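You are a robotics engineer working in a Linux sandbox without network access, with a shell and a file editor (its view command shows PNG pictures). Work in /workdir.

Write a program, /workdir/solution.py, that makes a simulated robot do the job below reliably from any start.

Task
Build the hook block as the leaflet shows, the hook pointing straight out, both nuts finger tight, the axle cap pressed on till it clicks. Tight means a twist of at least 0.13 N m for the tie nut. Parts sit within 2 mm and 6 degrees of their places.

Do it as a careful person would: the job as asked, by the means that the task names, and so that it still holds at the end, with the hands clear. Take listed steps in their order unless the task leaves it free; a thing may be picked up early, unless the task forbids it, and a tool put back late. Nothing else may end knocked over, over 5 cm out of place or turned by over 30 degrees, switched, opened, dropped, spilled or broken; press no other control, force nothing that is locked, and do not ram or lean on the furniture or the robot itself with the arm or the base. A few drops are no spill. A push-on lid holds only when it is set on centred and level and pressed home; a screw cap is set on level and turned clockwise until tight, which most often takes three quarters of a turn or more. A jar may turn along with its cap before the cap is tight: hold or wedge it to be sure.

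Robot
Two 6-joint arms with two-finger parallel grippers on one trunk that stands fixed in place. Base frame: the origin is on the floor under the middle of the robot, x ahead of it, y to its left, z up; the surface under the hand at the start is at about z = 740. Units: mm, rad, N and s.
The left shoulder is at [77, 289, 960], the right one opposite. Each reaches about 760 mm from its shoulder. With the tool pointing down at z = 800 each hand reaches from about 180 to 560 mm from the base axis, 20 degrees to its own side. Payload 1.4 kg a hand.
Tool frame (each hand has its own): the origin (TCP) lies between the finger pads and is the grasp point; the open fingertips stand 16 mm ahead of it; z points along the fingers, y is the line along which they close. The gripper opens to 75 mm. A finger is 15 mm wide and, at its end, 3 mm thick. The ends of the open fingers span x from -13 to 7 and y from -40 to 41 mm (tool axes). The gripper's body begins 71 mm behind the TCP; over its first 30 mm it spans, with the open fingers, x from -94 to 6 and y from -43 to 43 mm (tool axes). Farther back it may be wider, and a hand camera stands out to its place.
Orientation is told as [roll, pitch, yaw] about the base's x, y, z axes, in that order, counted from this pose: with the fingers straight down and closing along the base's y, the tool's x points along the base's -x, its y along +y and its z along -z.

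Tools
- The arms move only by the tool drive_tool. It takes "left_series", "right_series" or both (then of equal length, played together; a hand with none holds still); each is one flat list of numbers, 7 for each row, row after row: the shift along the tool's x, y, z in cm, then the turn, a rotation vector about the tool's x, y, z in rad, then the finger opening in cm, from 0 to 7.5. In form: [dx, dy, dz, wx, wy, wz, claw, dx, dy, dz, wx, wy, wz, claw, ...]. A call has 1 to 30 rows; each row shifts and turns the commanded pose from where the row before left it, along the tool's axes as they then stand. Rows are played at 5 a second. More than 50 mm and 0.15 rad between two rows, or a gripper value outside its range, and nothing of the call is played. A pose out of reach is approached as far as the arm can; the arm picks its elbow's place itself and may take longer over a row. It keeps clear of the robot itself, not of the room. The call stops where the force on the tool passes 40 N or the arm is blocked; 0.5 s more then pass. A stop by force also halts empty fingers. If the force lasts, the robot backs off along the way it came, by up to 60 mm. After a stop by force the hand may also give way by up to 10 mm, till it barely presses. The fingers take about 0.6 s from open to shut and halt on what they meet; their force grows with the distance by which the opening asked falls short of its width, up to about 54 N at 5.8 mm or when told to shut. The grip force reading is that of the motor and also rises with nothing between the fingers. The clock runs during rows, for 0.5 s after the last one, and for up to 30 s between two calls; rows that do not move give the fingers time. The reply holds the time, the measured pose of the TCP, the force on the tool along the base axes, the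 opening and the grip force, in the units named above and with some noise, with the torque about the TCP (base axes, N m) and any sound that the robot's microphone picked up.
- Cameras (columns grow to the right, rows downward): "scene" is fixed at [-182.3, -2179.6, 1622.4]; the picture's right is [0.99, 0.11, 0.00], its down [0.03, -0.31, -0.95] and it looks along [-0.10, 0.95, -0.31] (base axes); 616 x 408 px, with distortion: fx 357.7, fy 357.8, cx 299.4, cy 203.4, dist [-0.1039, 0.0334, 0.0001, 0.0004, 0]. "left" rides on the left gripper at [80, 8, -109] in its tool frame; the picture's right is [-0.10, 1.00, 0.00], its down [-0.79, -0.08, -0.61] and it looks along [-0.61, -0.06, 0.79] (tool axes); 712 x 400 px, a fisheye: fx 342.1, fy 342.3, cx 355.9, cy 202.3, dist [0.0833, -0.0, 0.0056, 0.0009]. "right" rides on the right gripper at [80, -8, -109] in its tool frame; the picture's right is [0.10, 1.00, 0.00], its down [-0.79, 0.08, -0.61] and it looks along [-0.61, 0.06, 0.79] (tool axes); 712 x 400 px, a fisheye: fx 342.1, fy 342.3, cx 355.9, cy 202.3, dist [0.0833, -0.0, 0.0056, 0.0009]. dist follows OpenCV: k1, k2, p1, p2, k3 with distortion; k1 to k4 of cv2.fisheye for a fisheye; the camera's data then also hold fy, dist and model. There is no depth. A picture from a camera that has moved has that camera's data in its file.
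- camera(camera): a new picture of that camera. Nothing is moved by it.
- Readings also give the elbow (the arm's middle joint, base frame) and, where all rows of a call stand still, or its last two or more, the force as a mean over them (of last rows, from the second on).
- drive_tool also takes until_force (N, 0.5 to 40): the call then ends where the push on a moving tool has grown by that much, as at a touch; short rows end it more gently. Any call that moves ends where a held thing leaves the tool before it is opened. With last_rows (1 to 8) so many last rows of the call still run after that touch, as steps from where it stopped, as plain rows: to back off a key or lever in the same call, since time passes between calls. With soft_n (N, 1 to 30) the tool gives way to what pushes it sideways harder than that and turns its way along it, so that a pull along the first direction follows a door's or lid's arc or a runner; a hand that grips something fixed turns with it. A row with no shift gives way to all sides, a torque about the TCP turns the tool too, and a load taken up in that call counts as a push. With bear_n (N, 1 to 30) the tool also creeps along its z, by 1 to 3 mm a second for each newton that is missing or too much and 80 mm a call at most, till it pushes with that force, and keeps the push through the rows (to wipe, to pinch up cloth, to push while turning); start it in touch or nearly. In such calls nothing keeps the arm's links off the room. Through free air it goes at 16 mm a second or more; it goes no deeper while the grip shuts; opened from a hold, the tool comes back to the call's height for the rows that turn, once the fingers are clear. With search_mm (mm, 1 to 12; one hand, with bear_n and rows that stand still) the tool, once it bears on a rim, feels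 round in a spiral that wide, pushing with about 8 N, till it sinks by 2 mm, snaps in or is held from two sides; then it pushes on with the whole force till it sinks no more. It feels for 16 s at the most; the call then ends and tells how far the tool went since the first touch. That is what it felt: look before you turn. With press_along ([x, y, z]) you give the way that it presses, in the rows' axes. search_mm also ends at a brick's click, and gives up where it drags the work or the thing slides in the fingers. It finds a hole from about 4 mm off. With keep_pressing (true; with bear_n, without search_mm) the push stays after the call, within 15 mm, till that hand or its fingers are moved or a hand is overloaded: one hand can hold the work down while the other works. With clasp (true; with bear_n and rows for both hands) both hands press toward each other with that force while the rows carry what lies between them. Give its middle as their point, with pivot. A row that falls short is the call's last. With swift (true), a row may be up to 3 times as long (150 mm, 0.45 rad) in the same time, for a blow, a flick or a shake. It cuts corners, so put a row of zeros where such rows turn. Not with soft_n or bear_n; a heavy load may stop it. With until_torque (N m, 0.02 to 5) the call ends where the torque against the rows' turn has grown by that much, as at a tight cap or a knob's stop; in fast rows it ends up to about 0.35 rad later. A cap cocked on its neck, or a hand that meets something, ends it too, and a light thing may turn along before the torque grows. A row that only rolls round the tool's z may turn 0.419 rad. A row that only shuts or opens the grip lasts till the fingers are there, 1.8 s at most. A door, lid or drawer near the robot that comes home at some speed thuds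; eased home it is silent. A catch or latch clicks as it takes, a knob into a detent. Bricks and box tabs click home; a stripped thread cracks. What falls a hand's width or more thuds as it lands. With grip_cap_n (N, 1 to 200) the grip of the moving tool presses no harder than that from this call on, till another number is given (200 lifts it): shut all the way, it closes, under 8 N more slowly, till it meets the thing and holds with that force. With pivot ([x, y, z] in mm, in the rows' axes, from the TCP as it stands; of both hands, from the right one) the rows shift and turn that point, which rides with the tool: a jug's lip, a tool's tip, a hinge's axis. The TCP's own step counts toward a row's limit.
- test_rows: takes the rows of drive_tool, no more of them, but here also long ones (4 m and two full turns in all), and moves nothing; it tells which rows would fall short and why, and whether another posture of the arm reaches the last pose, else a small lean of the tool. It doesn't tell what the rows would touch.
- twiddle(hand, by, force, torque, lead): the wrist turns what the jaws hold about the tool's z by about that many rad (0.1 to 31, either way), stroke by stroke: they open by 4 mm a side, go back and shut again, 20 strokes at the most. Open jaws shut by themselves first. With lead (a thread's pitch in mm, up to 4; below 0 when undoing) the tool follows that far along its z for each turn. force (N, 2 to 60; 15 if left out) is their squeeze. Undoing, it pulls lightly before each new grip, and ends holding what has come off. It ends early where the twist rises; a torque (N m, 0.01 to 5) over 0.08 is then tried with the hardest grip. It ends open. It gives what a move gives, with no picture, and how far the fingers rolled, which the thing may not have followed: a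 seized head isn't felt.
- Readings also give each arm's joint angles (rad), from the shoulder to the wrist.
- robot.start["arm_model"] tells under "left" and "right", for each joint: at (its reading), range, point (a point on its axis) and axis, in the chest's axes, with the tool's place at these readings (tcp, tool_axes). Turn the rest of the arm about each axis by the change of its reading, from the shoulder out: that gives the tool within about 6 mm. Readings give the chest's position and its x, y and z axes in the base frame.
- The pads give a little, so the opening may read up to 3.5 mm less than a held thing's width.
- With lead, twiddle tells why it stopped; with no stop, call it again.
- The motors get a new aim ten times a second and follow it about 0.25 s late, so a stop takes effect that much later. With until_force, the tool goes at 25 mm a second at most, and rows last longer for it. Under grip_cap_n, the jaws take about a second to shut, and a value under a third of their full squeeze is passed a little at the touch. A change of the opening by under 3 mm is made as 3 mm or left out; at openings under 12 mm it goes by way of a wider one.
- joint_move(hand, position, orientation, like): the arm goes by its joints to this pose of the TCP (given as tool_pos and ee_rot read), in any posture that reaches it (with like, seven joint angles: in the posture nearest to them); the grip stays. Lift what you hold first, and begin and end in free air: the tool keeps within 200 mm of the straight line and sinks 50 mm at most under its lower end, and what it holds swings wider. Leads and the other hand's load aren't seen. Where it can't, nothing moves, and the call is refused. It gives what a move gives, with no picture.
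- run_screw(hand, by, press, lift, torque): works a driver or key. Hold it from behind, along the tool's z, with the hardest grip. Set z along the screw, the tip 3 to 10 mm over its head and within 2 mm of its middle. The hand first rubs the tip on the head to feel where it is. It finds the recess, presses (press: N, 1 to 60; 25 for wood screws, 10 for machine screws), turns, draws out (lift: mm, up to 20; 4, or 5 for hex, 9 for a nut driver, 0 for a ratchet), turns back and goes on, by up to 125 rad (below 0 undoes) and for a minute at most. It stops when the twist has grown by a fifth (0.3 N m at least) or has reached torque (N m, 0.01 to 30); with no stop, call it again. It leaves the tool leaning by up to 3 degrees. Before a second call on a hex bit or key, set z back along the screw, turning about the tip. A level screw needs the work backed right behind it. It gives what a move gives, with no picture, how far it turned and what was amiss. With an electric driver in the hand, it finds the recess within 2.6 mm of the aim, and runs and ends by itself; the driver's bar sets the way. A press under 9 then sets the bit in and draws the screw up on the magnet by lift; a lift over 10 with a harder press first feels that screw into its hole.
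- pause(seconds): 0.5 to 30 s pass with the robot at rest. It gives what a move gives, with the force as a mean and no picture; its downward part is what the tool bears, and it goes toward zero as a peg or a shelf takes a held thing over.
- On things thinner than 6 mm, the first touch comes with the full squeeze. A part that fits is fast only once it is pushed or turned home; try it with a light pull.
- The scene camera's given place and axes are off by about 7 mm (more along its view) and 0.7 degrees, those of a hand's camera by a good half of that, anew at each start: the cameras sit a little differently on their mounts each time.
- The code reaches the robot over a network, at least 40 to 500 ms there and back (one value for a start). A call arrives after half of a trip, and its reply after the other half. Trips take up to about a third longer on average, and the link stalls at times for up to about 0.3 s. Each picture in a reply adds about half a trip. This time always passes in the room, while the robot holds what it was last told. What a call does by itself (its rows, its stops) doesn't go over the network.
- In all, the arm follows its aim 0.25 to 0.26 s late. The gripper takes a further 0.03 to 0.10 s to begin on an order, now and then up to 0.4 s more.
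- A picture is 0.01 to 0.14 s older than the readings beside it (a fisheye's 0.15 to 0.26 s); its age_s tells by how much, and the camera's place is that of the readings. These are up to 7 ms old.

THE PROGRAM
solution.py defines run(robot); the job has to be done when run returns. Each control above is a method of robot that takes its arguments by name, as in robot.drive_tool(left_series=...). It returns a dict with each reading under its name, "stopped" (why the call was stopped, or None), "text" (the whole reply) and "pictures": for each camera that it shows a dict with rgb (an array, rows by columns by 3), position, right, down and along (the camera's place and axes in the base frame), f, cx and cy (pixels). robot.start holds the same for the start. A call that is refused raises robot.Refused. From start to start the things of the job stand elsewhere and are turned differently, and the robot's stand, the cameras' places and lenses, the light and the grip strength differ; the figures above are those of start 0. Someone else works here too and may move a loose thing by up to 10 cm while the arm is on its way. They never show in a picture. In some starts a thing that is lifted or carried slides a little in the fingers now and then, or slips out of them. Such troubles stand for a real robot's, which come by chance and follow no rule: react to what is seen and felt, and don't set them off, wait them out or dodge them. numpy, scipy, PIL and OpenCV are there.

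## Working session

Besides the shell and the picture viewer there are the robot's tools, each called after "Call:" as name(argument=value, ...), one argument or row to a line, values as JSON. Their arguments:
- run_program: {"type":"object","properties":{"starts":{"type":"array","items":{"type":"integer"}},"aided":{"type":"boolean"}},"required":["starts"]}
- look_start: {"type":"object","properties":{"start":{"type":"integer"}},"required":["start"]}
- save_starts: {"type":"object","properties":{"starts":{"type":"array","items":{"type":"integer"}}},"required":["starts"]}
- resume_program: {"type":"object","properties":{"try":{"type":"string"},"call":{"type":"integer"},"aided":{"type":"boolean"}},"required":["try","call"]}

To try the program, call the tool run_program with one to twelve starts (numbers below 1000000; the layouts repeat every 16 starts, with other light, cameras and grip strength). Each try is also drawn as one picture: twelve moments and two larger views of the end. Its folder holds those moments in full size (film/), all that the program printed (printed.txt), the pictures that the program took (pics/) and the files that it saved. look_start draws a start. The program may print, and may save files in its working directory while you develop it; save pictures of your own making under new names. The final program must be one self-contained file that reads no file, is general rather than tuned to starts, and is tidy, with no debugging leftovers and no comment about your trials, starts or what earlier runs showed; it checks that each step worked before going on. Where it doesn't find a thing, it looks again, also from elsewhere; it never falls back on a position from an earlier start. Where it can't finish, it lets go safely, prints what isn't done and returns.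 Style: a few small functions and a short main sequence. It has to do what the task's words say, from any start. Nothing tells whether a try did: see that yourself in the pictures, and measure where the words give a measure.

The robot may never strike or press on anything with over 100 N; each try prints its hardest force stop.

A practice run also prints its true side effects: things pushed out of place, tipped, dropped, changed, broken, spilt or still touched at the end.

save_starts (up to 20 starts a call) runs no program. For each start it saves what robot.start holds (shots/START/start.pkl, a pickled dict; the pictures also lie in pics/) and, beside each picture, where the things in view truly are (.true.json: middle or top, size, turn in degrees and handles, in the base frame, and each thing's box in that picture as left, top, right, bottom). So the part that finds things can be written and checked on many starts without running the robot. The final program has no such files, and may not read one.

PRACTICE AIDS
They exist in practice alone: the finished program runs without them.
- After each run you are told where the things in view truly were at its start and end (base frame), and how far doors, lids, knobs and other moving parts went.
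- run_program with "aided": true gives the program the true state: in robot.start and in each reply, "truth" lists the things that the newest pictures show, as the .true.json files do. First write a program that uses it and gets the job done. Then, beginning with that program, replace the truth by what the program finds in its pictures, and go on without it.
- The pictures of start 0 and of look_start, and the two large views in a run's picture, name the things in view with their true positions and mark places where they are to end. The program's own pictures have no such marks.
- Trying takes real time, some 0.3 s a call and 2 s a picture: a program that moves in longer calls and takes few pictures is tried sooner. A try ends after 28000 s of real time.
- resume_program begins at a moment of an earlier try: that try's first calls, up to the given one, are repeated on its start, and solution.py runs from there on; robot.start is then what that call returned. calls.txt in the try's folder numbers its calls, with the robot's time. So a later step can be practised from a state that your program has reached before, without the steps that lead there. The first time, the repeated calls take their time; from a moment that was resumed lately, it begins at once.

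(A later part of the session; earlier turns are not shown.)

View /workdir/tmp/a.png

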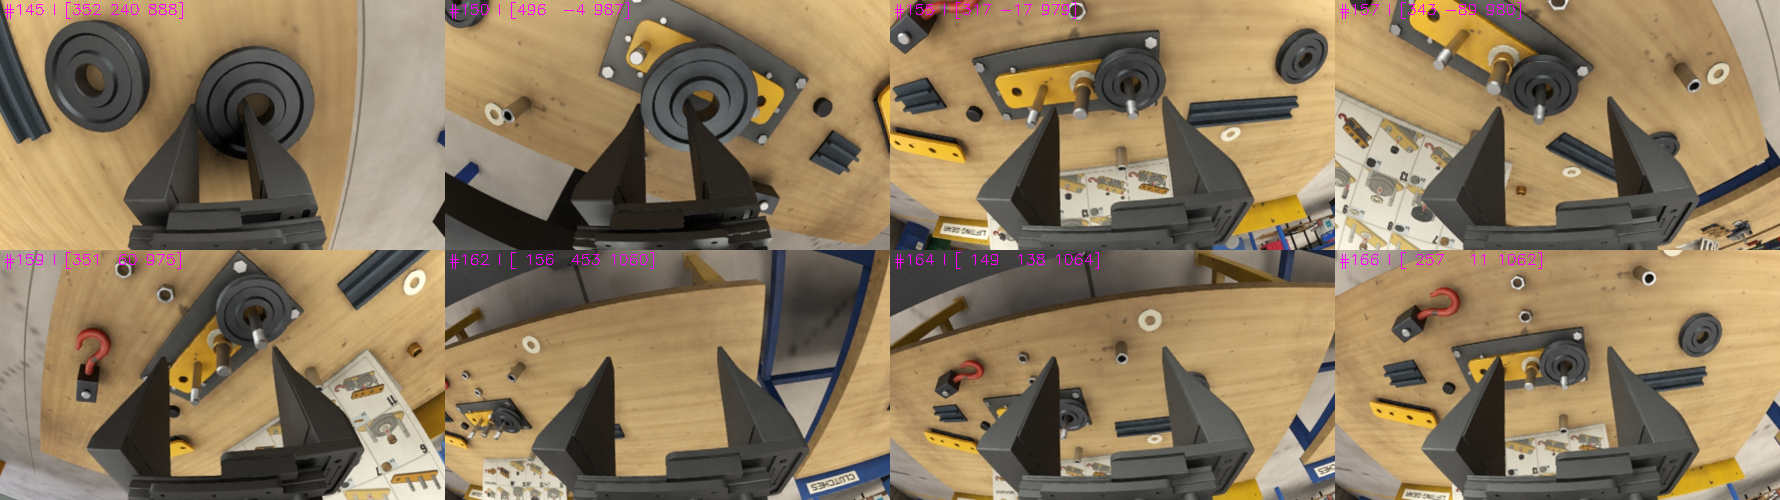

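```bash
cd /workdir && cat src/y_steps.py src/i_bench.py src/j_handling.py
```

```text
# ---------------------------------------------------------------- the job

SEATS = [Seat(WASHER, AXLE, 16, AXLE_TOP), Seat(BUSH, AXLE, 19, AXLE_TOP), Seat(SHEAVE, AXLE, 19, AXLE_TOP),
         Seat(WASHER, AXLE, 35, AXLE_TOP), Seat(BUSH, AXLE, 38, AXLE_TOP), Seat(SHEAVE, AXLE, 38, AXLE_TOP),
         Seat(WASHER, AXLE, 54, AXLE_TOP), *(Seat(SPACER, y, 16, STUD_TOP) for y in STUDS),
         Seat(CROSSHEAD, HOOK_HOLE, 8.5, CHEEK_TOP), Seat(CHEEK, 0, 58, STUD_TOP),
         *(Seat(NUT, y, 76, STUD_TOP) for y in STUDS), Seat(CAP, AXLE, 67.5, AXLE_TOP)]


def fetch(bench, seat):
    """Takes a part to its seat, or a step nearer. Returns whether it may now be there."""
    move = plan(bench, seat)
    if not np.isfinite(move.cost):
        bench.doubt(move.part)
        return False
    try:
        take(bench, move)
        if move.seats:
            insert(bench, move.arm, seat)
        else:
            set_down(bench, move.arm, move.goal)
        return move.seats
    except Trouble:
        move.arm.failed.append(move.arm.q)
        return recover(bench)


def fill(bench, seat):
    """Fetches parts for a seat till one is seen to sit there. Returns it."""
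    for _ in range(12):
        bench.search(seat.kind)
        part = fetch(bench, seat) and settle(bench, seat)
        if part:
            return part
    raise Trouble(f'the {seat.kind.name} could not be put in its place')


def build(bench, seat):
    """One step of the leaflet."""
    for arm in bench.arms:
        arm.failed, arm.clicked = [], False
    part = fill(bench, seat)
    part.T = seat.pose() @ spin(rotvec(part.T)[2])
    bench.built.append(part)
    if seat.kind is NUT:
        tighten(bench, part)
    if seat.kind is CAP:
        snap_on(bench, part, seat)


def withdraw(bench):
    """Sets down what the hand may still hold, and takes the hand clear of the work."""
    arm = bench.busy
    if arm.kind is None:
        arm.jaws(max(arm.opening, arm.width + 14) if arm.width < 60 else OPEN)
    with contextlib.suppress(Trouble):
        recover(bench)
    if arm.holds():
        for _ in range(3):
            arm.press(3, 30)
        let_go(arm)
    with contextlib.suppress(Trouble):
        arm.park()


# ---------------------------------------------------------------- the bench

class Bench:
    """The two arms and what is known of the things on the table."""

    def __init__(self, robot):
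        self.arms = [Arm(robot, 'right'), Arm(robot, 'left')]
        self.busy = self.arms[1]
        self.fixtures, self.built, self.loose, self.doubted, self.inland = [], [], [], [], None

    def survey(self):
        views = [view for arm in self.arms for view in calibrate(self.use(arm))]
        self.fixtures, self.inland = find_leaflet(views), find_table(views)
        self.notice(views)
        self.fixtures += find_rests(views, self.solids())
        self.fixtures += [(raised(part.T, -part.T[2, 3]), 16, 75, 2, 13) for part in self.loose
                          if part.kind is CHEEK and part.T[2, 3] > 8]

    def use(self, arm):
        """Moves the other arm out of the way."""
        if self.busy is not arm:
            self.busy.park()
            self.busy = arm
        return arm

    def block(self, without=None):
        return JIG_SOLIDS + [solid for part in self.built if part is not without for solid in part.solids()]

    def solids(self, without=None):
        """Everything on the table, but for a part or a kind of parts."""
        others = [part for part in self.loose if without not in (part, part.kind)]
        return self.block(without) + self.fixtures + [solid for part in others for solid in part.solids()]

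    def awkward(self, arm, part):
        """A cost for taking this part now: washers that lie on things go first, then parts close to the block."""
        raised_washers = [other for other in self.loose if other.kind is WASHER and other.T[2, 3] > 3]
        if part.kind is WASHER:
            cost = 5 * (len(raised_washers) > 0) * (part not in raised_washers)
        else:
            cost = sum(20 * (distance_to(part.solids()[0], other.T[:3, 3]) < 19) for other in raised_washers)
        return cost + .3 * (arm is not self.busy) + min(3, norm(part.T[:2, 3] - (60, AXLE)) / 50)

    def notice(self, views, lost=None):
        """Brings the list of loose parts up to date. Sightings at doubted places count for less."""
        solids = self.block() + self.fixtures[:1]
        placed = [Part(CHEEK, pose((0, y, 8))) for y in range(-80, 81, 40)] + self.built
        found = [part for part in find_parts(views, solids, lost, (True, vacant(JIG_SOLIDS + self.fixtures)))
                 if not part.sunken() and not any(map(part.same_as, placed))]
        for part in found:
            part.score *= .7 ** sum(map(part.same_as, self.doubted))
        kept = [part for part in self.loose if not any(map(part.same_as, found)) and not gone(part, views, solids)]
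        ranked = sorted(found + kept, key=lambda part: -part.score)
        self.loose = [part for kind in KINDS for part in [part for part in ranked if part.kind is kind][:self.left(kind)]]

    def doubt(self, part):
        """Forgets a part that is not there or cannot be reached."""
        self.loose = [other for other in self.loose if other is not part]
        self.doubted.append(part)

    def left(self, kind):
        return kind.count - sum(part.kind is kind for part in self.built)

    def known(self, kind, least=SURE):
        return sum(part.kind is kind and part.score > least for part in self.loose)

    def search(self, kind):
        """Looks over the table, from ever new places, until all parts of this kind are known, or at least one."""
        for lift, yaw in TOURS:
            for arm in sorted(self.arms, key=lambda arm: arm is not self.busy):
                if self.known(kind) == self.left(kind):
                    return
                self.notice([self.use(arm).look() for _ in tour(self.use(arm), lift, yaw)], kind)
            if self.known(kind):
                return
        if not self.known(kind, 0):
            raise Trouble(f'no {kind.name} was found')


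# ---------------------------------------------------------------- handling

def locate(bench, arm, part, search):
    """Corrects a part's pose from a close look, unless something hides it."""
    doubt = spread(max(.015, part.look.wobble / 2), .1, 5, 2.5)
    seen = match(arm.look(), part, doubt, bench.solids(), search, .65)
    if part.kind is CROSSHEAD:
        over = match(seen.view, dataclasses.replace(seen, T=seen.T @ HOOK_OVER), doubt, bench.solids(), 6, .65)
        if over.score > max(SURE, seen.score + .03):
            bench.loose.append(over)
            raise Trouble('the crosshead lies the other way up')
    if seen.score > .25:
        part.T = seen.T
    elif in_sight(seen.view, part, bench.block()):
        bench.doubt(part)
        raise Trouble(f'the {part.kind.name} is no longer in its place')


def reach_for(bench, arm, move):
    """Brings the open fingers round a part. Returns whether they stand on what it lies on."""
    arm.opening = OPEN
    arm.travel(raised(move.part.T @ move.reach, HOVER))
    locate(bench, arm, move.part, 16)
    arm.go(raised(move.part.T @ move.reach, 26), 2)
    locate(bench, arm, move.part, 6)
    arm.opening, tool = arm.span + move.part.kind.spare, move.part.T @ move.reach
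    arm.go(raised(tool, 22))
    below = carry(raised(tool, -5), [(x, side * (arm.span / 2 + 2), TIP) for x in (-6, 4) for side in (1, -1)])
    standing = min(distance_to(solid, below).min() for solid in [TABLE, *bench.solids()]) < 0
    arm.drive([arm.as_read(raised(tool, 3 * standing))], 6)
    if standing:
        arm.press(3)
    return standing


def take(bench, move):
    """Grips a part, measures how it lies in the fingers and lifts it."""
    arm, part, kind = bench.use(move.arm), move.part, move.part.kind
    arm.span, arm.grip = kind.widths[move.grip], kind.grips[move.grip]
    bench.loose.remove(part)
    standing = reach_for(bench, arm, move)
    tool = part.T @ move.reach
    if norm(gap(arm.tool(), tool)[3:]) < 8:
        arm.jaws(0, kind.force)
    arm.kind = kind
    if not arm.holds():
        let_go(arm)
        raise Trouble(f'the fingers missed the {kind.name}')
    offset = gap(arm.tool(), tool)[3:]
    flush = standing and part.T[2, 2] > .995 and part.T[2, 3] < 8 and min(0, part.T[2, 3]) - 4 < offset[2] < 4
    guess = arm.tool() @ pose(offset * (1, 1, not flush) @ tool[:3, :3] * (1, 0, 1)) @ inv(arm.grip)
    T, arm.match, _ = arm.look().fit(kind.outline, guess, spread(.025, .04, 2.2, .35 if flush else 1.3), search=10)
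    if 0 < arm.match < .12:
        let_go(arm)
        bench.doubt(part)
        raise Trouble(f'what the fingers took is no {kind.name}')
    arm.held = arm.taken = inv(arm.tool()) @ (T if arm.match > .25 else guess)
    arm.lift(30)
    if not arm.holds():
        raise Trouble(f'the {kind.name} left the fingers')


def watch(bench, arm, most=.19):
    """Looks at the jig and at the held part, which may have sunk or swung a little. Returns whether it is seen."""
    if not arm.holds():
        raise Trouble(f'the {arm.kind.name} left the fingers')
    view, outline, sway = arm.look(), arm.kind.outline, arm.kind.sway
    arm.learn(view, arm.q, bench.block() + arm.kind.solids(arm.load()))
    tool, pads = view.T @ inv(arm.mount), pose((0, 0, TIP - 4))
    lever = np.eye(6)
    lever[3:, :3] = np.cross(np.eye(3), (tool @ arm.taken - tool @ pads)[:3, 3]).T
    firm = lever @ spread(sway, .04, .15 + 5 * sway, .6) @ lever.T
    loose = lever @ spread(sway, .04, arm.kind.play, 3) @ lever.T
    T, seen, _ = view.fit(outline, tool @ arm.taken, firm, start=tool @ arm.held)
    swings = [pads @ pose(turn=k * sway * axis) @ inv(pads) for axis in np.eye(3)[:2] for k in range(-4, 5)]
    slid, better, _ = max((view.fit(outline, tool @ swing @ arm.taken, loose, search=22) for swing in swings),
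                          key=lambda fit: fit[1])
    if better > max(.3, seen + (.08 if seen < .8 * arm.match else .2)):
        T, seen, arm.taken = slid, better, inv(tool) @ slid
    if seen < max(.2, .45 * arm.match):
        return False
    arm.held = inv(tool) @ T
    if norm(rotvec(arm.grip @ arm.held)) > most:
        raise Trouble(f'the {arm.kind.name} lies badly in the fingers')
    return True


def align(bench, arm, goal):
    """Brings the held part to a pose."""
    for tries in range(8):
        watch(bench, arm)
        miss = gap(arm.load(), goal)
        if norm(miss[3:5]) < .45 + .15 * tries and abs(miss[5]) < 2.5 and norm(miss[:3]) < .02 + .004 * tries:
            return
        arm.go(goal @ inv(arm.held), .4)


def let_go(arm):
    """Opens the fingers and lifts the hand. Fingers that have both got into a hole are drawn out shut."""
    arm.jaws(arm.span + arm.kind.spare)
    if arm.width < 15:
        arm.jaws(0)
    arm.kind = None
    arm.rise()


def set_down(bench, arm, wish=None):
    """Puts the held part down on a free place, the one wished for or else the easiest. The table sets it straight."""
    arm.held = inv(arm.grip)
    places = free_places(bench, arm.kind, arm.load()[:3, 3]).reshape(-1, 4, 4) if wish is None else wish[None]
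    place = raised(best_goal(bench, arm, raised(places, 6), -RELAY * places[:, 2, 2]), -6)
    arm.travel(raised(place, 45) @ arm.grip)
    arm.drive([arm.as_read(raised(place, 6) @ arm.grip)], 8)
    arm.press(3)
    bench.loose.append(Part(arm.kind, place, .5))
    let_go(arm)


def enter(bench, arm, seat):
    """Lowers the held part onto its shaft or into its hole. Returns whether it is in."""
    for radius, depth in (.7, arm.load()[2, 3] - seat.mouth + 3), (1.3, 0):
        arm.stir(radius, depth)
        arm.shift((0, 0, -4 if depth else -2), 2)
        seen, T = watch(bench, arm, .4), arm.load()
        aside = norm(T[:2, 3] - (0, seat.y))
        if not seen or T[2, 2] < .96 or aside > 5:
            return False
        if seat.mouth - T[2, 3] > max(4.6, 2.2 * aside):
            return True
    arm.gauge(seat.mouth - .2)
    return False


def sound(bench, arm, seat):
    """Stands the held part beside its hole for a moment, to learn just how it lies in the fingers."""
    spot = pose((0, seat.y - 16, seat.mouth))
    arm.travel(raised(spot, 20) @ inv(arm.held))
    watch(bench, arm)
    arm.go(raised(spot, 6) @ inv(arm.held), 1.5)
    arm.press(3, 12)
    watch(bench, arm)
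    arm.gauge(seat.mouth)
    arm.lift(30)


def peek(bench, arm, above):
    """Over its seat the cheek hides the jig: looks at it from either side, with the arm bent and loaded alike."""
    shoulder = pose(carry(arm.base, arm.points[0]))
    places = np.array([shoulder @ spin(swing) @ inv(shoulder) @ above for swing in (0, -.17, .17)])
    costs = rate(arm, CHEEK, places, bench.solids(), held=True)[:, 0]
    for place in places[1:][costs[1:] < costs[0] + 8]:
        arm.travel(place @ inv(arm.held))
        watch(bench, arm)


def insert(bench, arm, seat):
    """Takes the held part to its seat, lowers it as far as the fingers can follow and lets go.

    Distances along the camera's line of sight are the least sure, so further tries aim a little off along it.
    """
    if seat.kind is CROSSHEAD:
        sound(bench, arm, seat)
    for bias in 0, -.7, .9, -1.6:
        goal = best_goal(bench, arm, *seat.releases())
        ahead = unit((goal @ inv(arm.held))[:3, 0] * (1, 1, 0))
        entry = pose(bias * ahead) @ raised(goal, seat.mouth - goal[2, 3])
        if seat.kind is CHEEK:
            peek(bench, arm, raised(entry, 15))
        arm.travel(raised(entry, 20) @ inv(arm.held))
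        align(bench, arm, raised(entry, 3.5))
        if enter(bench, arm, seat):
            arm.shift((0, 0, min(0, goal[2, 3] - arm.load()[2, 3])), 5, until_force=15)
            if goal[2, 3] < seat.z + 1:
                arm.press(3)
            return let_go(arm)
        arm.rise()
    raise Trouble(f'the {seat.kind.name} did not go on')


def recover(bench):
    """After trouble, sets down what the hand still holds. Returns whether the hand has lost a part."""
    arm = bench.busy
    arm.rise()
    if arm.holds():
        try:
            set_down(bench, arm)
        except Trouble:
            if arm.holds():
                raise
    lost, arm.kind = arm.kind is not None, None
    return lost


# ---------------------------------------------------------------- checking a seat

LEANS = [np.eye(4)] + [pose(turn=lean * T[:3, 0]) for T in ROUND[::3] for lean in (.14, .28)]
SWINGS = [spin(yaw) for yaw in np.linspace(-1.5, 1.5, 61)]


def on_shaft(view, seat, solids):
    """The part on a seat's shaft, at the height and with the lean that fit best."""
    kind, leaning = seat.kind, seat.kind in (WASHER, SHEAVE, CHEEK)
    turns = LEANS if leaning else {NUT: ROUND[:4], CROSSHEAD: SWINGS}.get(kind, ROUND[:1])
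    heights = np.arange(0, seat.mouth - seat.z + 2, 3.6)
    poses = np.array([raised(seat.pose(), z) @ turn for z in heights for turn in turns])
    likely = colour_match(view, kind.looks[0], poses, solids) - poses[:, 2, 3] / 500 + (poses[:, 2, 3] < seat.z + 12)
    doubt = spread(.06 if leaning else .01, .15, 1 if kind is SHEAVE else .25, 3)
    tries = [match(view, Part(kind, poses[k]), doubt, solids, 0) for k in np.argsort(-likely)[:92]]
    return max(tries, key=lambda part: part.score + .06 * seat.holds(part))


def inspect(bench, seat):
    """Looks at a seat, from other sides too if need be. Returns the part there, home or not, or else None."""
    arm = bench.busy
    arm.opening = OPEN
    for yaw in 0, .8, -.8:
        arm.travel(arm.drawn_in(hand_pose(0, seat.y, 140, yaw, .15) @ pose((15, 0, 0)))[0])
        view = arm.look()
        arm.learn(view, arm.q, bench.block() + seat.kind.solids(seat.pose()))
        part = on_shaft(view, seat, bench.block())
        if part.score > .27:
            return part
    return None


def touch(bench, part, seat, opening):
    """Sets the fingertips, opened so far along its lean, on the top of a part in the block. Returns the arm."""
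    lean, top = part.T[:3, 2] * (1, 1, 0), part.T[2, 3] + part.kind.top
    grips = np.array([grip(top + 4 + norm(lean) * opening / 2, tilt) for tilt in TILTS])
    tools = (pose((0, seat.y, 0)) @ ROUND[:, None] @ grips).reshape(-1, 4, 4)
    others = [solid for solid in bench.solids(part) if solid[0][2, 3] + solid[4] > top + 4]
    room = crowding(raised(tools, -12), (opening,), others) + 25 * norm(np.cross(tools[:, :3, 1], lean), axis=1)
    arm, best = handiest(bench, lambda arm: strain(arm, tools) + room, f'the top of the {part.kind.name}')
    tool, arm.opening = tools[best], opening
    arm.travel(raised(tool, max(20, STUD_TOP + TIP + 8 - tool[2, 3])))
    arm.learn(arm.look(), arm.q, bench.block() + part.solids())
    arm.go(tool, 1)
    arm.press(4, 12)
    return arm


def settle(bench, seat):
    """Checks that a part is on its seat, and pushes it home if it sticks. Returns it, or None if it is not there."""
    for force in 20, 26, 30, 30, None:
        part = inspect(bench, seat)
        if part is None or seat.holds(part):
            return part
        if force:
            arm = touch(bench, part, seat, min(44, 1.6 * part.kind.bodies[0][1]))
            arm.press(force / 2, 10)
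            arm.press(force, 10)
            arm.rise()
    raise Trouble(f'the {seat.kind.name} sticks above its seat')
```

```bash
cd /workdir && cat src/g_finding.py src/h_plan.py
```

```text
# ---------------------------------------------------------------- finding things

SURE = .33


def colour_match(view, look, poses, solids=()):
    """For each pose, the share of a look's marks in sight that show their colour."""
    hits, count = 0, 0
    for colour, points in look.marks:
        points = points @ poses[:, :3, :3].swapaxes(1, 2) + poses[:, None, :3, 3]
        seen = view.shows(points.reshape(-1, 3), solids).reshape(len(poses), -1)
        hits += (view.has(colour, view.project(points)) * seen).mean(1)
        count += seen.mean(1)
    return look.odds * hits / (count + .05 * len(look.marks))


def match(view, guess, doubt, solids=(), search=5, glare=0.):
    """A part fitted to a view. Its colours count as matching by at least the share put down to glare."""
    T, edges, _ = view.fit(guess.kind.outline, guess.T, doubt, solids, search)
    return Part(guess.kind, T, edges * max(glare, colour_match(view, guess.look, T[None], solids)[0]), view, guess.look)


def sightings(view, kind, look, solids, areas):
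    """What in a view might be a part of this kind with this look."""
    colour, least, most, middle = look.spot
    for pixel in view.spots(colour, least, most, areas):
        tries = []
        for way in look.ways:
            poses = kind.turned(way)
            centres = poses[:, :3, :3] @ middle + poses[:, :3, 3]
            place = view.on_level(pixel, centres[0, 2])
            poses[:, :3, 3] += place - centres
            shares = colour_match(view, look, poses)
            if shares.max() > .4 and view.shows(place[None], solids)[0]:
                best = np.argsort(-shares)[:2] if np.ptp(shares) > .25 else range(0, len(poses), 2)
                tries += [match(view, Part(kind, poses[k], look=look), look.doubt(), solids) for k in best]
        yield from sorted(tries, key=lambda part: -part.score)[:2]


def agreed(part, views, solids):
    """A sighting refined in the views that have it nearest. Its score is how well the best three match."""
    views = [view for view in views if view.shows(part.middle()[None], solids)[0]]
    T, doubt, scores = part.T, part.look.doubt(), []
    for view in sorted(views, key=lambda view: (view is not part.view, norm(view.T[:3, 3] - part.middle())))[:5]:
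        wider = doubt + spread(.01, .01, (norm(view.T[:3, 3] - part.middle()) / 220) ** 2, 1)
        fitted, edges, told = view.fit(part.kind.outline, T, wider, solids, 6)
        scores.append(edges * colour_match(view, part.look, fitted[None], solids)[0])
        if scores[-1] > .3:
            step, doubt = fuse(doubt, wider, gap(T, fitted), told)
            T = nudged(T, step)
    best = sorted(scores)[-3:]
    return dataclasses.replace(part, T=T, score=sum(best) / (len(best) + .2))


def vacant(solids):
    """Which cells of the ground these solids leave free."""
    return np.all([distance_to(solid, GROUND) > 3 for solid in solids], axis=0)


def find_parts(views, solids, lost=None, areas=(True,)):
    """The parts that the views show, the surest first. One of the lost kind may have fallen."""
    seen = [part for view in views for kind in KINDS for look in kind.looks[:2 if kind is lost else 1]
            for part in sightings(view, kind, look, solids, areas if kind is lost else (True,)) if part.score > .3]
    tried = []
    for part in sorted(seen, key=lambda part: -part.score):
        if sum(other.same_as(part) and other.look is part.look for other in tried) < 3:
            tried.append(agreed(part, views, solids))
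    found = []
    for part in sorted(tried, key=lambda part: -part.score):
        thick = [solid for other in found if WASHER not in (other.kind, part.kind) for solid in other.solids()]
        if part.score > SURE and not any(map(part.same_as, found)) and part.view.shows(part.middle()[None], thick)[0]:
            found.append(part)
    return found


def in_sight(view, part, solids):
    points = carry(part.T, np.vstack([points for _, points in part.look.marks]))
    return norm(view.T[:3, 3] - part.middle()) < 400 and view.shows(points, solids).mean() > .6


def gone(part, views, solids):
    """Whether the views show a part's place, and none of them shows the part there."""
    scores = [match(view, part, part.look.doubt(), solids).score for view in views if in_sight(view, part, solids)]
    return bool(scores) and max(scores) < .25


def ground_share(views, colour):
    """For each cell of the ground, the share of the views that show it in this colour."""
    free = np.array([view.sample(view.free, view.ground) for view in views])
    hits = np.array([view.has(colour, view.ground) for view in views])
    return (hits * free).sum(0) / (free.sum(0) + .1)


def patches(cells, least):
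    """The connected patches among some cells that are more than so wide, as points."""
    cells = cv2.morphologyEx(np.uint8(cells), cv2.MORPH_OPEN, np.ones((least // CELL,) * 2, np.uint8))
    count, labels = cv2.connectedComponents(cells)
    return [GROUND[labels == k] for k in range(1, count)]


def find_table(views):
    """For each cell of the ground, how far it is from the table's edge."""
    top = np.zeros(GROUND.shape[:2], np.uint8)
    cells = (max(patches(ground_share(views, bare) > .6, 12), key=len) - GROUND[0, 0])[:, 1::-1] / CELL
    cv2.fillConvexPoly(top[1:, 1:], cv2.convexHull(np.int32(cells) - 1), 1)
    return CELL * cv2.distanceTransform(top, cv2.DIST_L2, 5)


def find_leaflet(views):
    """The leaflet that stands beyond the jig as a solid, found from the line on which its front meets the table."""
    paper = (ground_share(views, grey) > .5) & (ground_share(views, white) > .3) & (GROUND[..., 0] > 60)
    for points in sorted(patches(paper, 12), key=len, reverse=True):
        ys = np.unique(points[:, 1])
        foot = np.array([(points[points[:, 1] == y, 0].min(), y) for y in ys])
        dx, dy, x, y = cv2.fitLine(np.float32(foot), cv2.DIST_L1, 0, .01, .01)[:, 0]
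        ends = ys[abs(foot[:, 0] - x - (ys - y) * dx / dy) < 10]
        if len(ends) * CELL > 250:
            front = pose((x + (ends.mean() - y) * dx / dy, ends.mean(), 0)) @ spin(-np.arctan(dx / dy))
            return [(front @ pose(turn=(0, .35, 0)) @ pose((60, 0, 0)), 60, max(np.ptp(ends) / 2, 210), 0, 282)]
    return []


def find_rests(views, solids):
    """The low rests on the table as solids."""
    cells = (ground_share(views, charcoal) > .3) & (ground_share(views, bare) < .15) & vacant(solids)
    boxes = [long_axis(points) for points in patches(cells, 14)]
    return [(pose((*middle, 0)) @ spin(heading), width / 2, length / 2, 2, 16)
            for middle, heading, length, width in boxes if 55 < length < 240 and 25 < width < 90]


# ---------------------------------------------------------------- planning

TABLE = (pose((0, 0, -52)), 2000, 2000, 0, 50)
HOVER = 55.0
RELAY = 6.0
WRIST, CAMERA = (-44, 0, -200, 1), (80, 0, -109, 1)


@functools.cache
def hand_points(openings):
    """Points on the underside of the hand, with the fingers at these openings."""
    slices = finger_slices()
    layers = [a + (b - a) * share for a, b in zip(slices, slices[1:]) for share in (0, .25, .5, .75)]
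    finger = np.vstack([np.linspace(layer[k], layer[k + 2], int((layer[2, 0] - layer[0, 0]) / 10) + 2)
                        for layer in layers for k in (0, 1)])
    body = itertools.product(range(-94, 7, 10), range(-45, 46, 10), [-55])
    back = [(x, y, z) for x, z in ((-94, -100), (-130, -130), (-130, -200)) for y in (-45, 0, 45)]
    camera = [(x, y, z) for x, z in ((60, -92), (73, -94), (86, -98), (94, -112), (102, -126), (102, -145))
              for y in range(-26, 27, 13)]
    return np.vstack([(finger + (0, opening / 2, 0)) * (1, side, 1) for opening in openings for side in (1, -1)]
                     + [*body, *back, *camera])


def crowding(tools, openings, solids):
    """A cost for how near the hand is to the solids at each tool pose; endless where it would hit one."""
    cost = np.zeros(len(tools))
    for solid in solids:
        close = np.flatnonzero(distance_to(solid, tools[:, :3, 3]) < 150)
        for near in np.array_split(close, len(close) // 200 + 1):
            points = hand_points(openings) @ tools[near, :3, :3].swapaxes(1, 2) + tools[near, None, :3, 3] + (0, 0, 3)
            room = distance_to(solid, points).min(1)
            cost[near] += np.where(room < 1.5, np.inf, 2 * np.exp(-room / 4))
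    return cost


def blindness(arm, tools, solids):
    """A cost for the tool poses on the way to which the camera would not see past the solids or the robot's base."""
    solids = [*solids, (arm.base @ BEAM[0], *BEAM[1:])]
    sight = np.linspace(tools @ (0, 0, TIP - 5, 1), raised(tools, 40) @ CAMERA, 20)[3:, ..., :3]
    return 4 * np.any([distance_to(solid, sight).min(0) < 6 for solid in solids], axis=0)


def strain(arm, tools):
    """A cost for how awkward each tool pose, and one above it, is for the arm; endless out of reach."""
    poses = np.array([tools, raised(tools, 35)])
    q, reached = arm.solve(poses)
    spare = np.minimum(q - arm.range[:, 0], arm.range[:, 1] - q)
    cost = (np.exp(-spare / .1).sum(-1) + np.exp((.9 - q[..., 2]) / .2) + np.exp((q[..., 2] - 2.6) / .08)).mean(0)
    for point, nearest in (WRIST, 265), (CAMERA, 178):
        cost += np.exp((nearest - (inv(arm.base) @ tools @ point)[:, 0]) / 15)
    cost += sum(10 * np.exp(-norm(q[0] - bad, axis=1) / .4) for bad in arm.failed)
    reached = reached.all(0)
    for frames in *(inv(arm.base) @ poses[:, reached]), *arm.chain(q[:, reached])[0]:
        cost[reached] += crowding(frames, (OPEN,), [BEAM])
    return np.where(reached, cost + 5 * (1 + tools[:, 2, 2]) + 5 * abs(tools[:, 2, 1]), np.inf)


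def rate(arm, kind, poses, solids, held=False):
    """The cost of holding a part at each of these poses with each of its grips, or as it is held now."""
    grips, widths = (inv(arm.held)[None], [arm.span]) if held else (kind.grips, kind.widths)
    tools = poses.reshape(-1, 1, 4, 4) @ grips
    near = norm(tools[..., :3, 3] - carry(arm.base, arm.points[1]), axis=2) < 800
    cost = np.where(near & (tools[..., 2, 2] < -.4) & (abs(tools[..., 2, 1]) < .6), 0., np.inf)
    if np.isfinite(cost).any():
        cost[cost == 0] = strain(arm, tools[cost == 0])
    for k, width in enumerate(widths):
        possible = np.isfinite(cost[:, k])
        if possible.any():
            cost[possible, k] += crowding(tools[possible, k], (width - 2, width + kind.spare), [TABLE, *solids])
    return cost.reshape(poses.shape[:-2] + (-1,))


@dataclasses.dataclass
class Seat:
    """A part's place in the block, and the height at which it enters its shaft or hole."""
    kind: Kind
    y: float
    z: float
    mouth: float

    def pose(self):
        return pose((0, self.y, self.z))

    def holds(self, part):
        """Whether a part sits as deep and as level as it should; nuts and the cap are only set on."""
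        slack = 3 if self.kind in (NUT, CAP) else 1
        return part.T[2, 3] < self.z + 1.7 * slack and norm(part.T[:2, 2]) < .06 * slack

    def releases(self):
        """The poses at which the part can be let go, and a cost for how far it then slides."""
        heights = np.unique(np.maximum(self.mouth - np.array([7, 15, 28, 42, 70]), self.z))
        poses = np.concatenate([raised(self.pose(), z - self.z) @ self.kind.alike for z in heights])
        return poses, (poses[:, 2, 3] - self.z) / 25


@dataclasses.dataclass
class Move:
    """An arm takes a part, with its tool at part.T @ reach, and carries it by a grip to a goal."""
    cost: float
    arm: Arm
    part: Part
    reach: np.ndarray
    grip: int
    goal: np.ndarray
    seats: bool


def free_places(bench, kind, middle):
    """Poses in which a part can be set down on the table, the nearest to a point first, each with its like poses."""
    grid = np.mgrid[-160:180:40, -340:350:40, 0:1].reshape(3, -1).T
    grid = grid[norm(grid[:, :2] - middle[:2], axis=1).argsort()]
    turns = np.concatenate([kind.turned(way)[::2] for way in kind.stands])
    poses = (np.array([pose(place) for place in grid])[:, None] @ turns).reshape(-1, 4, 4)
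    points = np.vstack([carry(T, rectangle(x, y, 0, z, ANY, 12)[:, :3]) for T, x, y, _, top in kind.bodies for z in (0, top)])
    points = (points @ poses[:, :3, :3].swapaxes(1, 2) + poses[:, None, :3, 3]) * (1, 1, 0)
    room = np.min([distance_to(solid, points + (0, 0, solid[0][2, 3])).min(1) for solid in bench.solids()], axis=0)
    inland = View.sample(bench.inland, (points - GROUND[0, 0])[..., 1::-1] / CELL).min(1)
    return poses[(room > 12) & (inland > 20)][:min(18 * len(turns), 3000 // len(kind.alike)), None] @ kind.alike


def relays(bench, kind, puts):
    """Free places, and for each arm the cost of setting a part down there with each grip and going on from there."""
    places = free_places(bench, kind, carry(bench.arms[0].base, (380, 0, 0)))
    rates = {arm: rate(arm, kind, places, bench.solids()) for arm in bench.arms}
    carrying = {arm: puts[arm].min(0) for arm in bench.arms}
    for _ in range(3):
        onward = RELAY + np.min([(rates[arm].min(1) + carrying[arm]).min(1) for arm in bench.arms], axis=0)
        costs = {arm: (rates[arm] + onward[:, None, None]).reshape(-1, len(kind.grips)) for arm in bench.arms}
        carrying = {arm: np.minimum(carrying[arm], costs[arm].min(0)) for arm in bench.arms}
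    return places.reshape(-1, 4, 4), costs


def plan(bench, seat):
    """The best next move towards filling a seat: straight there, or to a free place for a better grip."""
    kind, (goals, slides) = seat.kind, seat.releases()
    unsure = np.where(kind.exact, 70 * (1 + kind.grips[:, 2, 2]) ** 2, np.inf)
    puts = {arm: rate(arm, kind, goals, bench.solids(kind)) + slides[:, None] + unsure for arm in bench.arms}
    parts = [part for part in bench.loose if part.kind is kind and part.score > SURE * bool(bench.known(kind))]
    askew = (norm(kind.holds[:, :2, 2], axis=1, keepdims=True) / .15) ** 3
    takes = {(arm, part): rate(arm, kind, part.T @ kind.holds, bench.solids(part)) + bench.awkward(arm, part) + askew
             + blindness(arm, part.T @ kind.holds[:, None] @ kind.grips, bench.block()) + 6 * ~kind.exact
             for arm in bench.arms for part in parts}

    def moves(goals, costs, seats):
        for (arm, part), take in takes.items():
            take = np.where((askew > .01) & seats, np.inf, take)
            total = take.min(0) + costs[arm]
            goal, grip = np.unravel_index(total.argmin(), total.shape)
            reach = kind.holds[take[:, grip].argmin()] @ kind.grips[grip]
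            yield Move(total.min(), arm, part, reach, grip, goals[goal], seats)

    best = min(moves(goals, puts, True), key=lambda move: move.cost)
    if best.cost > RELAY + 2 + min(take.min() for take in takes.values()):
        best = min(best, *moves(*relays(bench, kind, puts), False), key=lambda move: move.cost)
    return best


def handiest(bench, costs_for, name):
    """Makes way for the arm with the least of some costs. Returns it and the index of that cost."""
    costs = {arm: costs_for(arm) + .3 * (arm is not bench.busy) for arm in bench.arms}
    arm = min(costs, key=lambda arm: costs[arm].min())
    if not np.isfinite(costs[arm].min()):
        raise Trouble(f'{name} is out of reach')
    return bench.use(arm), costs[arm].argmin()


def best_goal(bench, arm, goals, costs=0):
    """The goal that is the easiest to reach, as the part now lies in the fingers."""
    costs = costs + rate(arm, arm.kind, goals, bench.solids(), held=True)[:, 0]
    if not np.isfinite(costs.min()):
        raise Trouble(f'the {arm.kind.name} lies badly in the fingers')
    return goals[costs.argmin()]
```

```bash
cd /workdir && cat src/f_parts.py src/e_survey.py
```

```text
# ---------------------------------------------------------------- parts
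# A part's frame has its origin at the lowest point of its axis, as it sits in the block.

HOOK = np.array([(0, -25, 6), (0, -32, 6), (-1.4, -42, 6), (-7.7, -51.5, 6.2), (-14.6, -59.6, 6.7), (-18.6, -68.1, 7.1),
                 (-18.6, -75.8, 7.3), (-15.1, -83.4, 7.3), (-8.7, -88.8, 6.9), (-.2, -90.8, 6.6), (8.6, -88.6, 6.3),
                 (15.4, -82.7, 5.9), (18.4, -74.1, 4.8), (18.1, -63.8, 3.6)])
CHEEK_HOLES = (HOOK_HOLE, 7.05), (STUDS[0], 6.5), (AXLE, 8.5), (STUDS[1], 6.5)


def flip(height):
    return pose((0, 0, height), (np.pi, 0, 0))


def from_either_end(outline, height):
    """The outline of a part whose ends are alike, from that of its upper end."""
    def seen(eye):
        T = np.eye(4) if eye[2] > height / 2 else flip(height)
        points = outline(carry(T, eye))
        return np.hstack([carry(T, points[:, :3]), points[:, 3:6] @ T[:3, :3].T, points[:, 6:]])
    return seen


def ring_outline(radius, bore, height, cue):
    def outline(eye):
        top, bottom = (circle(0, 0, z, radius, cue, int(20 + 1.2 * radius)) for z in (height - .5, .5))
        near = facing(top, eye)
        top[near, 6:] = ANY
        hole = circle(0, 0, height - .3, bore, DARK, 28 * bool(bore))
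        side = [top[near], bottom[near], flanks(0, 0, 1, height - 1, radius, eye, cue)]
        return np.vstack(side + [top[~near], hole] * int(eye[2] - height > .12 * norm(eye)))
    return from_either_end(outline, height)


def washer_outline(eye):
    """From afar a washer is told by its blue; close by, where the hand shades it, by any edge."""
    close = norm(eye) < 162
    rim, hole = circle(0, 0, 2.8, 19 - .2 * close, (0, 0, not close), 48), circle(0, 0, 2.8, 8.45, (0, 0, close - 1), 24)
    near, far = facing(rim, eye), ~facing(hole, eye)
    if close:
        return np.vstack([rim, hole, lowered(rim[near], 2.6), lowered(hole[far], 2.6)])
    return np.vstack([rim[~near], hole[~far], lowered(rim[near], .8), lowered(hole[far], 1.3)])


def sheave_outline(eye):
    top, bottom = (circle(0, 0, z, 41.8, DARK, 72) for z in (15.5, .5))
    top[facing(top, eye), 6:] = ANY
    return np.vstack([top, bottom[facing(bottom, eye)], circle(0, 0, 15.7, 12.5, ANY, 32)])


def nut_outline(eye):
    corners = circle(0, 0, 11.5, 10.9, count=6)[:, :3]
    top = np.vstack([line(a, b, ANY, 2) for a, b in zip(corners, np.roll(corners, -1, 0))])
    near, hole = top[facing(top, eye)], circle(0, 0, 11.7, 6.3, ANY if norm(eye) < 162 else DARK, 24)
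    if eye[2] < .6 * norm(eye):
        ridges = [line(corner, corner - (0, 0, 11), ANY, 1.5) for corner in corners if corner @ unit(eye * (1, 1, 0)) > -5]
        return np.vstack([lowered(near, 11), *ridges, *([top, hole] if eye[2] > .25 * norm(eye) else [near])])
    return np.vstack([top, hole] + [lowered(near, 11)] * int(norm(eye) < 162))


def crosshead_outline(eye):
    middle, half = np.array([0, 0, 28]), np.array([15.55, 21.4, 19.9])
    normals = np.vstack([np.eye(3), -np.eye(3)])
    lit = normals @ (eye - middle) > abs(normals) @ half
    parts = []
    for first, second in itertools.combinations(range(6), 2):
        centre, along = middle + (normals[first] + normals[second]) * half, np.cross(*normals[[first, second]]) * half
        if along.any() and (lit[first] or lit[second]):
            parts.append(line(centre - along * .9, centre + along * .9))
    parts += [circle(0, 0, z, 6.85, LIGHT, 24) for z, seen in ((54.7, lit[2]), (1.3, lit[5])) if seen]
    hook = np.vstack([np.linspace(a, b, 3, False) for a, b in zip(HOOK, HOOK[1:])])
    spine = np.c_[hook[:, :2], np.full(len(hook), 28)]
    along = unit(np.gradient(spine, axis=0))
    aside = unit(np.cross(along, eye - spine)) * hook[:, 2:]
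    return np.vstack(parts + [edge_points(spine + side * aside, side * along, (.3, -1.5, 0)) for side in (1, -1)])


def cheek_outline(eye):
    return np.vstack([slab(27, 94, 13, 7.5, 1, (.6, 0, -1), eye),
                      *(circle(0, y, 7.6, radius, DARK, 24) for y, radius in CHEEK_HOLES)])


def ring(radius, z):
    return circle(0, 0, z, radius, count=12)[:, :3]


def grip(z, tilt=0., x=0., y=0., yaw=0.):
    """The tool's pose on a part, with the lowest spot of the fingertips at this place."""
    lowest = -1.4 + 5.4 * np.clip(tilt / .3, -1, 1)
    return hand_pose(x, y, z, yaw, tilt) @ pose((-lowest, 0, -TIP))


def end_grip(roll, yaw):
    """A grip on the two end faces of the crosshead, rolled about the hook's shank."""
    return pose((0, 0, 28), (0, roll, 0)) @ grip(8, yaw=yaw)


def either_end(turns, height):
    return np.concatenate([turns, turns @ flip(height)])


def lying(height, turn=(0, 0, 0), anchor=(0, 0, 0)):
    """How a part lies: turned so, with a point of it at this height."""
    return pose((0, 0, height), turn) @ pose(-np.array(anchor))


def hook_ways(*ways):
    return [lying(height, Rotation.from_euler('yx', (roll, dip)).as_matrix(), (0, 0, 28)) for height, roll, dip in ways]


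TILTS = (0, .2, .4, .6, .75, .92, -.25, -.5, -.65)
ACROSS = np.pi / 2, -np.pi / 2
ROUND = np.array([spin(k * np.pi / 12) for k in range(24)])


@dataclasses.dataclass
class Look:
    """How a part shows on the table."""
    spot: tuple  # the colour and the bounds on the half width of its patch, and the point in the middle of that
    marks: list  # colours, with the points that show them
    ways: list = (np.eye(4),)  # the ways it lies, before a turn about the upright
    wobble: float = .004       # by how much it may lean otherwise than its ways
    odds: float = 1.

    def doubt(self):
        """How far a first guess at its pose may be off."""
        return spread(self.wobble, .2, 6, .3 + 20 * self.wobble)

    def and_leaning(self, *ways):
        """This look, and that of the part when it has come to lie on something."""
        colour, least, most, middle = self.spot
        return [self, Look((colour, least * .6, most, middle), self.marks, ways, .15, .9)]

    def and_lying(self, radius, height, turn=0.):
        """This look of a round part, and that of the part when it has fallen over."""
        colour, way = self.spot[0], lying(radius, (0, np.pi / 2, 0), (0, 0, height / 2)) @ spin(turn)
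        along = np.linspace((3 - height / 2, 0, 2 * radius), (height / 2 - 3, 0, 2 * radius), 8)
        around = circle(0, 0, 0, 1, count=12)[:, :3] * (height / 2 + 13, radius + 11, 0) + (0, 0, radius)
        marks = [(colour, carry(inv(way), along)), (other_than(colour), carry(inv(way), around))]
        return [self, Look((colour, 3, 20, carry(inv(way), (0, 0, 1.6 * radius))), marks, [way], odds=.9)]


def other_than(colour):
    return lambda *tint: ~colour(*tint)


@dataclasses.dataclass(eq=False)
class Kind:
    """A kind of part."""
    name: str
    count: int
    bodies: list      # its solids
    outline: object
    looks: list       # its usual look, and that after a fall if it differs
    grips: dict       # for each of the fingers' openings on it, the tool's poses
    force: float
    alike: np.ndarray  # the turns that leave it the same
    sway: float = .01  # by how much it may swing in the fingers
    play: float = .3   # by how much it may creep sideways in them
    spare: float = 14.  # how much wider than the part the fingers open
    holds: np.ndarray = None  # the poses, relative to its own, at which it can be taken
    stands: list = (np.eye(4),)  # the ways in which it may be set down
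    rough: list = ()  # openings and grips that only serve to move it to a better place

    def __post_init__(self):
        pairs = [(width, grip) for width, grips in self.grips.items() for grip in grips]
        self.exact = np.arange(len(pairs) + len(self.rough)) < len(pairs)
        self.widths, self.grips = map(np.array, zip(*pairs, *self.rough))
        self.holds = self.alike if self.holds is None else self.holds
        self.top = self.bodies[0][0][2, 3] + self.bodies[0][4]

    def solids(self, T):
        return [(T @ body[0], *body[1:]) for body in self.bodies]

    def turned(self, way):
        """All the different turns about the upright of a way to lie."""
        return ROUND[:24 // len(self.alike) if way[2, 2] == 1 else 24] @ way


def toppling(name, radius, height, outline, looks, grips, force, alike, rough=()):
    """A kind of round part of which there are two. One that has fallen over is turned and stood up in steps."""
    way = looks[1].ways[0]
    rough = [*rough, *((width, inv(way) @ grip(z, tilt, yaw=yaw)) for width, yaw in ((2 * radius, 0), (height, np.pi / 2))
                       for z, tilt in ((0, 0), (0, .4), (0, .75), (5, 0)))]
    return Kind(name, 2, [post(0, 0, 0, radius, height)], outline, looks, grips, force, alike,
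                holds=either_end(alike, height), stands=[np.eye(4), way], rough=rough)


WASHER = Kind('washer', 3, [post(0, 0, 0, 19, 3)], washer_outline,
              [Look((white, 11, 26, (0, 0, 3)),
                    [(white, ring(11.5, 3)), (white, ring(16.5, 3)), (other_than(white), ring(24, 3))],
                    [lying(0), lying(16), lying(5, (.25, 0, 0)), lying(10, (.55, 0, 0))], .15)],
              {38: [grip(z, tilt) for z in (0, -4) for tilt in TILTS]}, 35, ROUND, .05)
BUSH = toppling('bush', 12, 16, ring_outline(11.8, 8.45, 16, ANY),
                Look((bronze, 7, 22, (0, 0, 8)), [(bronze, ring(10, 16)), (bronze, ring(9, 7))]).and_lying(12, 16),
                {24: [grip(0, tilt) for tilt in TILTS]}, 40, ROUND)
SHEAVE = Kind('sheave', 2, [post(0, 0, 0, 42, 16)], sheave_outline,
              Look((grey, 35, 56, (0, 0, 12)), [(grey, ring(37, 16)), (grey, ring(24, 16))])
              .and_leaning(lying(16), lying(6, (.14, 0, 0)), lying(12, (.3, 0, 0))),
              {32.5: [grip(9, tilt, -4 * np.clip(tilt / .3, -1, 1), y) for y in (25, -25) for tilt in (0, .2, .4, .55, -.2)]},
              60, ROUND, sway=.08, play=4, spare=9)
SPACER = toppling('spacer', 10, 42, ring_outline(9.9, 6.4, 42, ANY),
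                  Look((grey, 6, 19, (0, 0, 42)), [(grey, ring(8.3, 42)), (dark, ring(2, 42))]).and_lying(10, 42),
                  {20: [grip(22, tilt) for tilt in TILTS]}, 40, ROUND)
HOOK_RESTS = hook_ways((28.6, 0, .25), (18, 1.57, -.15), (18, -1.57, -.15), (36.5, 0, 0))
HOOK_OVER = pose((0, 0, 56), (0, np.pi, 0))
CROSSHEAD = Kind('crosshead', 1, [(pose((0, 0, 7.5)), 16, 22, 1, 41), post(0, 0, 0, 7, 56),
                                  (pose((0, -36, 22)), 6, 15, 1, 12), post(0, -73, 21, 25, 14)], crosshead_outline,
                 Look((scarlet, 13, 36, (0, -68, 28)),
                      [(scarlet, np.c_[HOOK[4:, :2], [28] * 10]), *((dark, ring(12, z) * (1, 1.4, 1)) for z in (17, 39))],
                      HOOK_RESTS, .15)
                 .and_leaning(HOOK_RESTS[0] @ HOOK_OVER,
                              *hook_ways(*((30 + 20 * dip, k * np.pi / 4, dip) for k in range(8) for dip in (-.1, .35)))),
                 {32: [grip(26, tilt, y=y, yaw=yaw) for yaw, y in zip(ACROSS, (-16, -11)) for tilt in (0, .2, .4, .6, -.25)],
                  44: [end_grip(side * roll, yaw) for yaw in (0, np.pi) for side in (1, -1) for roll in (.8, 1.57, 2.35)]},
                 60, ROUND[:1], .2, 1.2, stands=HOOK_RESTS[:3])
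CHEEK = Kind('drilled cheek', 1, [(pose(), 27, 94, 12, 8)], cheek_outline,
             Look((yellow, 18, 40, (0, 0, 8)),
                  [(yellow, rectangle(20, 84, 8, 8, ANY, 20)[:, :3]), (dark, np.array([(0, y, 8) for y, _ in CHEEK_HOLES]))],
                  [lying(0), lying(16)])
             .and_leaning(*(lying(10, side * np.array(turn)) for side in (1, -1) for turn in ((.1, 0, 0), (0, .35, 0)))),
             {54: [grip(0, tilt, yaw=yaw) for yaw in ACROSS for tilt in (0, .2, .4)]}, 60, ROUND[:1], sway=.05, spare=20,
             holds=np.array([pose((0, 0, -18 * abs(roll)), (0, roll, 0)) for roll in np.linspace(-.3, .3, 9)]),
             rough=[*((54, grip(0, tilt, yaw=yaw)) for yaw in ACROSS for tilt in (.6, .75)),
                    *((21, grip(2, tilt, x, AXLE, yaw)) for x in (22, -22) for yaw in ACROSS for tilt in (0, .3))])
NUT = toppling('nut', 11, 12, from_either_end(nut_outline, 12),
               Look((grey, 6, 17, (0, 0, 12)), [(grey, ring(8, 12))]).and_lying(9.5, 12, np.pi / 2),
               {19: [grip(0, tilt) for tilt in TILTS]}, 25, ROUND[::4],
               [(22, grip(0, tilt, yaw=np.pi / 2)) for tilt in (.92, -.65)])
CAP = Kind('axle cap', 1, [post(0, 0, 0, 13, 13)], ring_outline(12.8, 0, 12.5, DARK),
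           [Look((charcoal, 8, 21, (0, 0, 12)), [(charcoal, ring(9, 13)), (charcoal, ring(3, 13))])],
           {26: [grip(0, tilt) for tilt in TILTS]}, 25, ROUND)
HOOK_END = dataclasses.replace(CROSSHEAD, grips={49: [grip(20, tilt, -1.3, -73, yaw) for yaw in ACROSS for tilt in TILTS]})
KINDS = WASHER, BUSH, SHEAVE, SPACER, CROSSHEAD, CHEEK, NUT, CAP


@dataclasses.dataclass(eq=False)
class Part:
    """A part that has been seen: where it is, how well it matched, in which view and with which look."""
    kind: Kind
    T: np.ndarray
    score: float = 0.
    view: View = None
    look: Look = None

    def __post_init__(self):
        self.look = self.look or self.kind.looks[-1 if abs(self.T[2, 2]) < .5 else 0]

    def solids(self):
        return self.kind.solids(self.T)

    def middle(self):
        return carry(self.T, self.look.spot[3])

    def sunken(self):
        """Whether it would have to lie within the jig's plate."""
        T, half_width, _, _, height = self.solids()[0]
        x, y, z = carry(T, (0, 0, height / 2))
        return z - min(half_width, height / 2) < 5 and distance_to(JIG_SOLIDS[0], (x, y, 4)) < 0

    def same_as(self, other):
        return self.kind is other.kind and norm(self.middle() - other.middle()) < .6 * self.kind.widths[0] + 4


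# ---------------------------------------------------------------- the jig and the arms' calibration

TOURS = (0, 0), (-60, .9), (-60, -.9)  # by how much the hand is lifted and turned on each look round


def hand_pose(x, y, z, yaw=0., tilt=0.):
    """A tool pose. With no yaw the fingers close along y; a tilt points them ahead."""
    return pose((x, y, z)) @ spin(yaw) @ pose(turn=(0, -tilt, 0)) @ DOWN


def long_axis(points):
    """The middle, heading, length and width of the level box round some points."""
    middle, sides, angle = cv2.minAreaRect(np.float32(points[:, :2]))
    return middle, np.radians(angle) - (sides[0] > sides[1]) * np.pi / 2, max(sides), min(sides)


def spot_jig(view):
    """The jig's most likely pose in a view that is not yet calibrated, and how well it matches."""
    best = np.eye(4), 0.
    for contour in view.contours(yellow, 13):
        middle, heading, length, width = long_axis(view.on_level(contour[:, 0], CHEEK_TOP))
        for flip in (0, np.pi) if 150 < length < 230 and 30 < width < 90 else ():
            fit = view.fit(jig_outline, pose((*middle, 0)) @ spin(heading + flip), spread(.06, .06, 15, 12),
                           search=16, reaches=(10, 8, 6, 4, 3, 2, 1.5))
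            best = max(best, fit[:2], key=lambda fit: fit[1])
    return best


def tour(arm, lift, yaw):
    """Takes the camera over the arm's side of the table, halting at each view point."""
    arm.opening = OPEN
    for x, y, tilt in (220, 420, 0), (230, 110, 0), (350, -20, 0), (470, 70, .3), (480, 370, .3), (360, 400, 0):
        arm.travel(arm.drawn_in(arm.base @ hand_pose(x, y * arm.sign, 950 + lift, yaw, tilt))[0])
        yield


def find_jig(arm):
    """Looks over the arm's side of the table till it sees the jig. Returns the shots, and their order by how well."""
    for lift, yaw in TOURS:
        shots = [arm.snap() for _ in tour(arm, lift, yaw)]
        arm.hue = wood_hue([picture for picture, _, _ in shots])
        arm.find_fingers([picture for picture, _, _ in shots])
        spots = [spot_jig(arm.view(picture, arm.tool(q, reading), OPEN)) for picture, q, reading in shots]
        order = np.argsort([-match for _, match in spots])
        jig, match = spots[order[0]]
        if match > .5:
            arm.base = inv(pose(jig[:3, 3] * (1, 1, 0)) @ spin(rotvec(jig)[2])) @ arm.base
            return shots, order
    raise Trouble('the jig was not found')


def calibrate(arm):
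    """Calibrates the arm on views of the jig from all round. Returns the views."""
    shots, order = find_jig(arm)
    for picture, q, reading in (shots[k] for k in order):
        arm.learn(arm.view(picture, arm.tool(q, reading), OPEN), q, JIG_SOLIDS)
    for yaw, tilt in (-1.4, 0), (0, .35), (1.4, 0):
        stand = hand_pose(0, 0, 170, arm.heading(np.zeros(2)) + yaw, tilt) @ pose((25 + 100 * tilt, 0, 0))
        arm.travel(arm.drawn_in(stand)[0])
        shots.append(arm.snap())
        arm.learn(arm.view(shots[-1][0], arm.tool(), OPEN), arm.q, JIG_SOLIDS)
    arm.doubt = arm.DOUBT / 4
    for picture, q, reading in (shots[k] for k in (7, 6, 8, *order)):
        arm.learn(arm.view(picture, arm.tool(q, reading), OPEN), q, JIG_SOLIDS)
    return [arm.view(picture, arm.tool(q, reading), OPEN) for picture, q, reading in shots]
```

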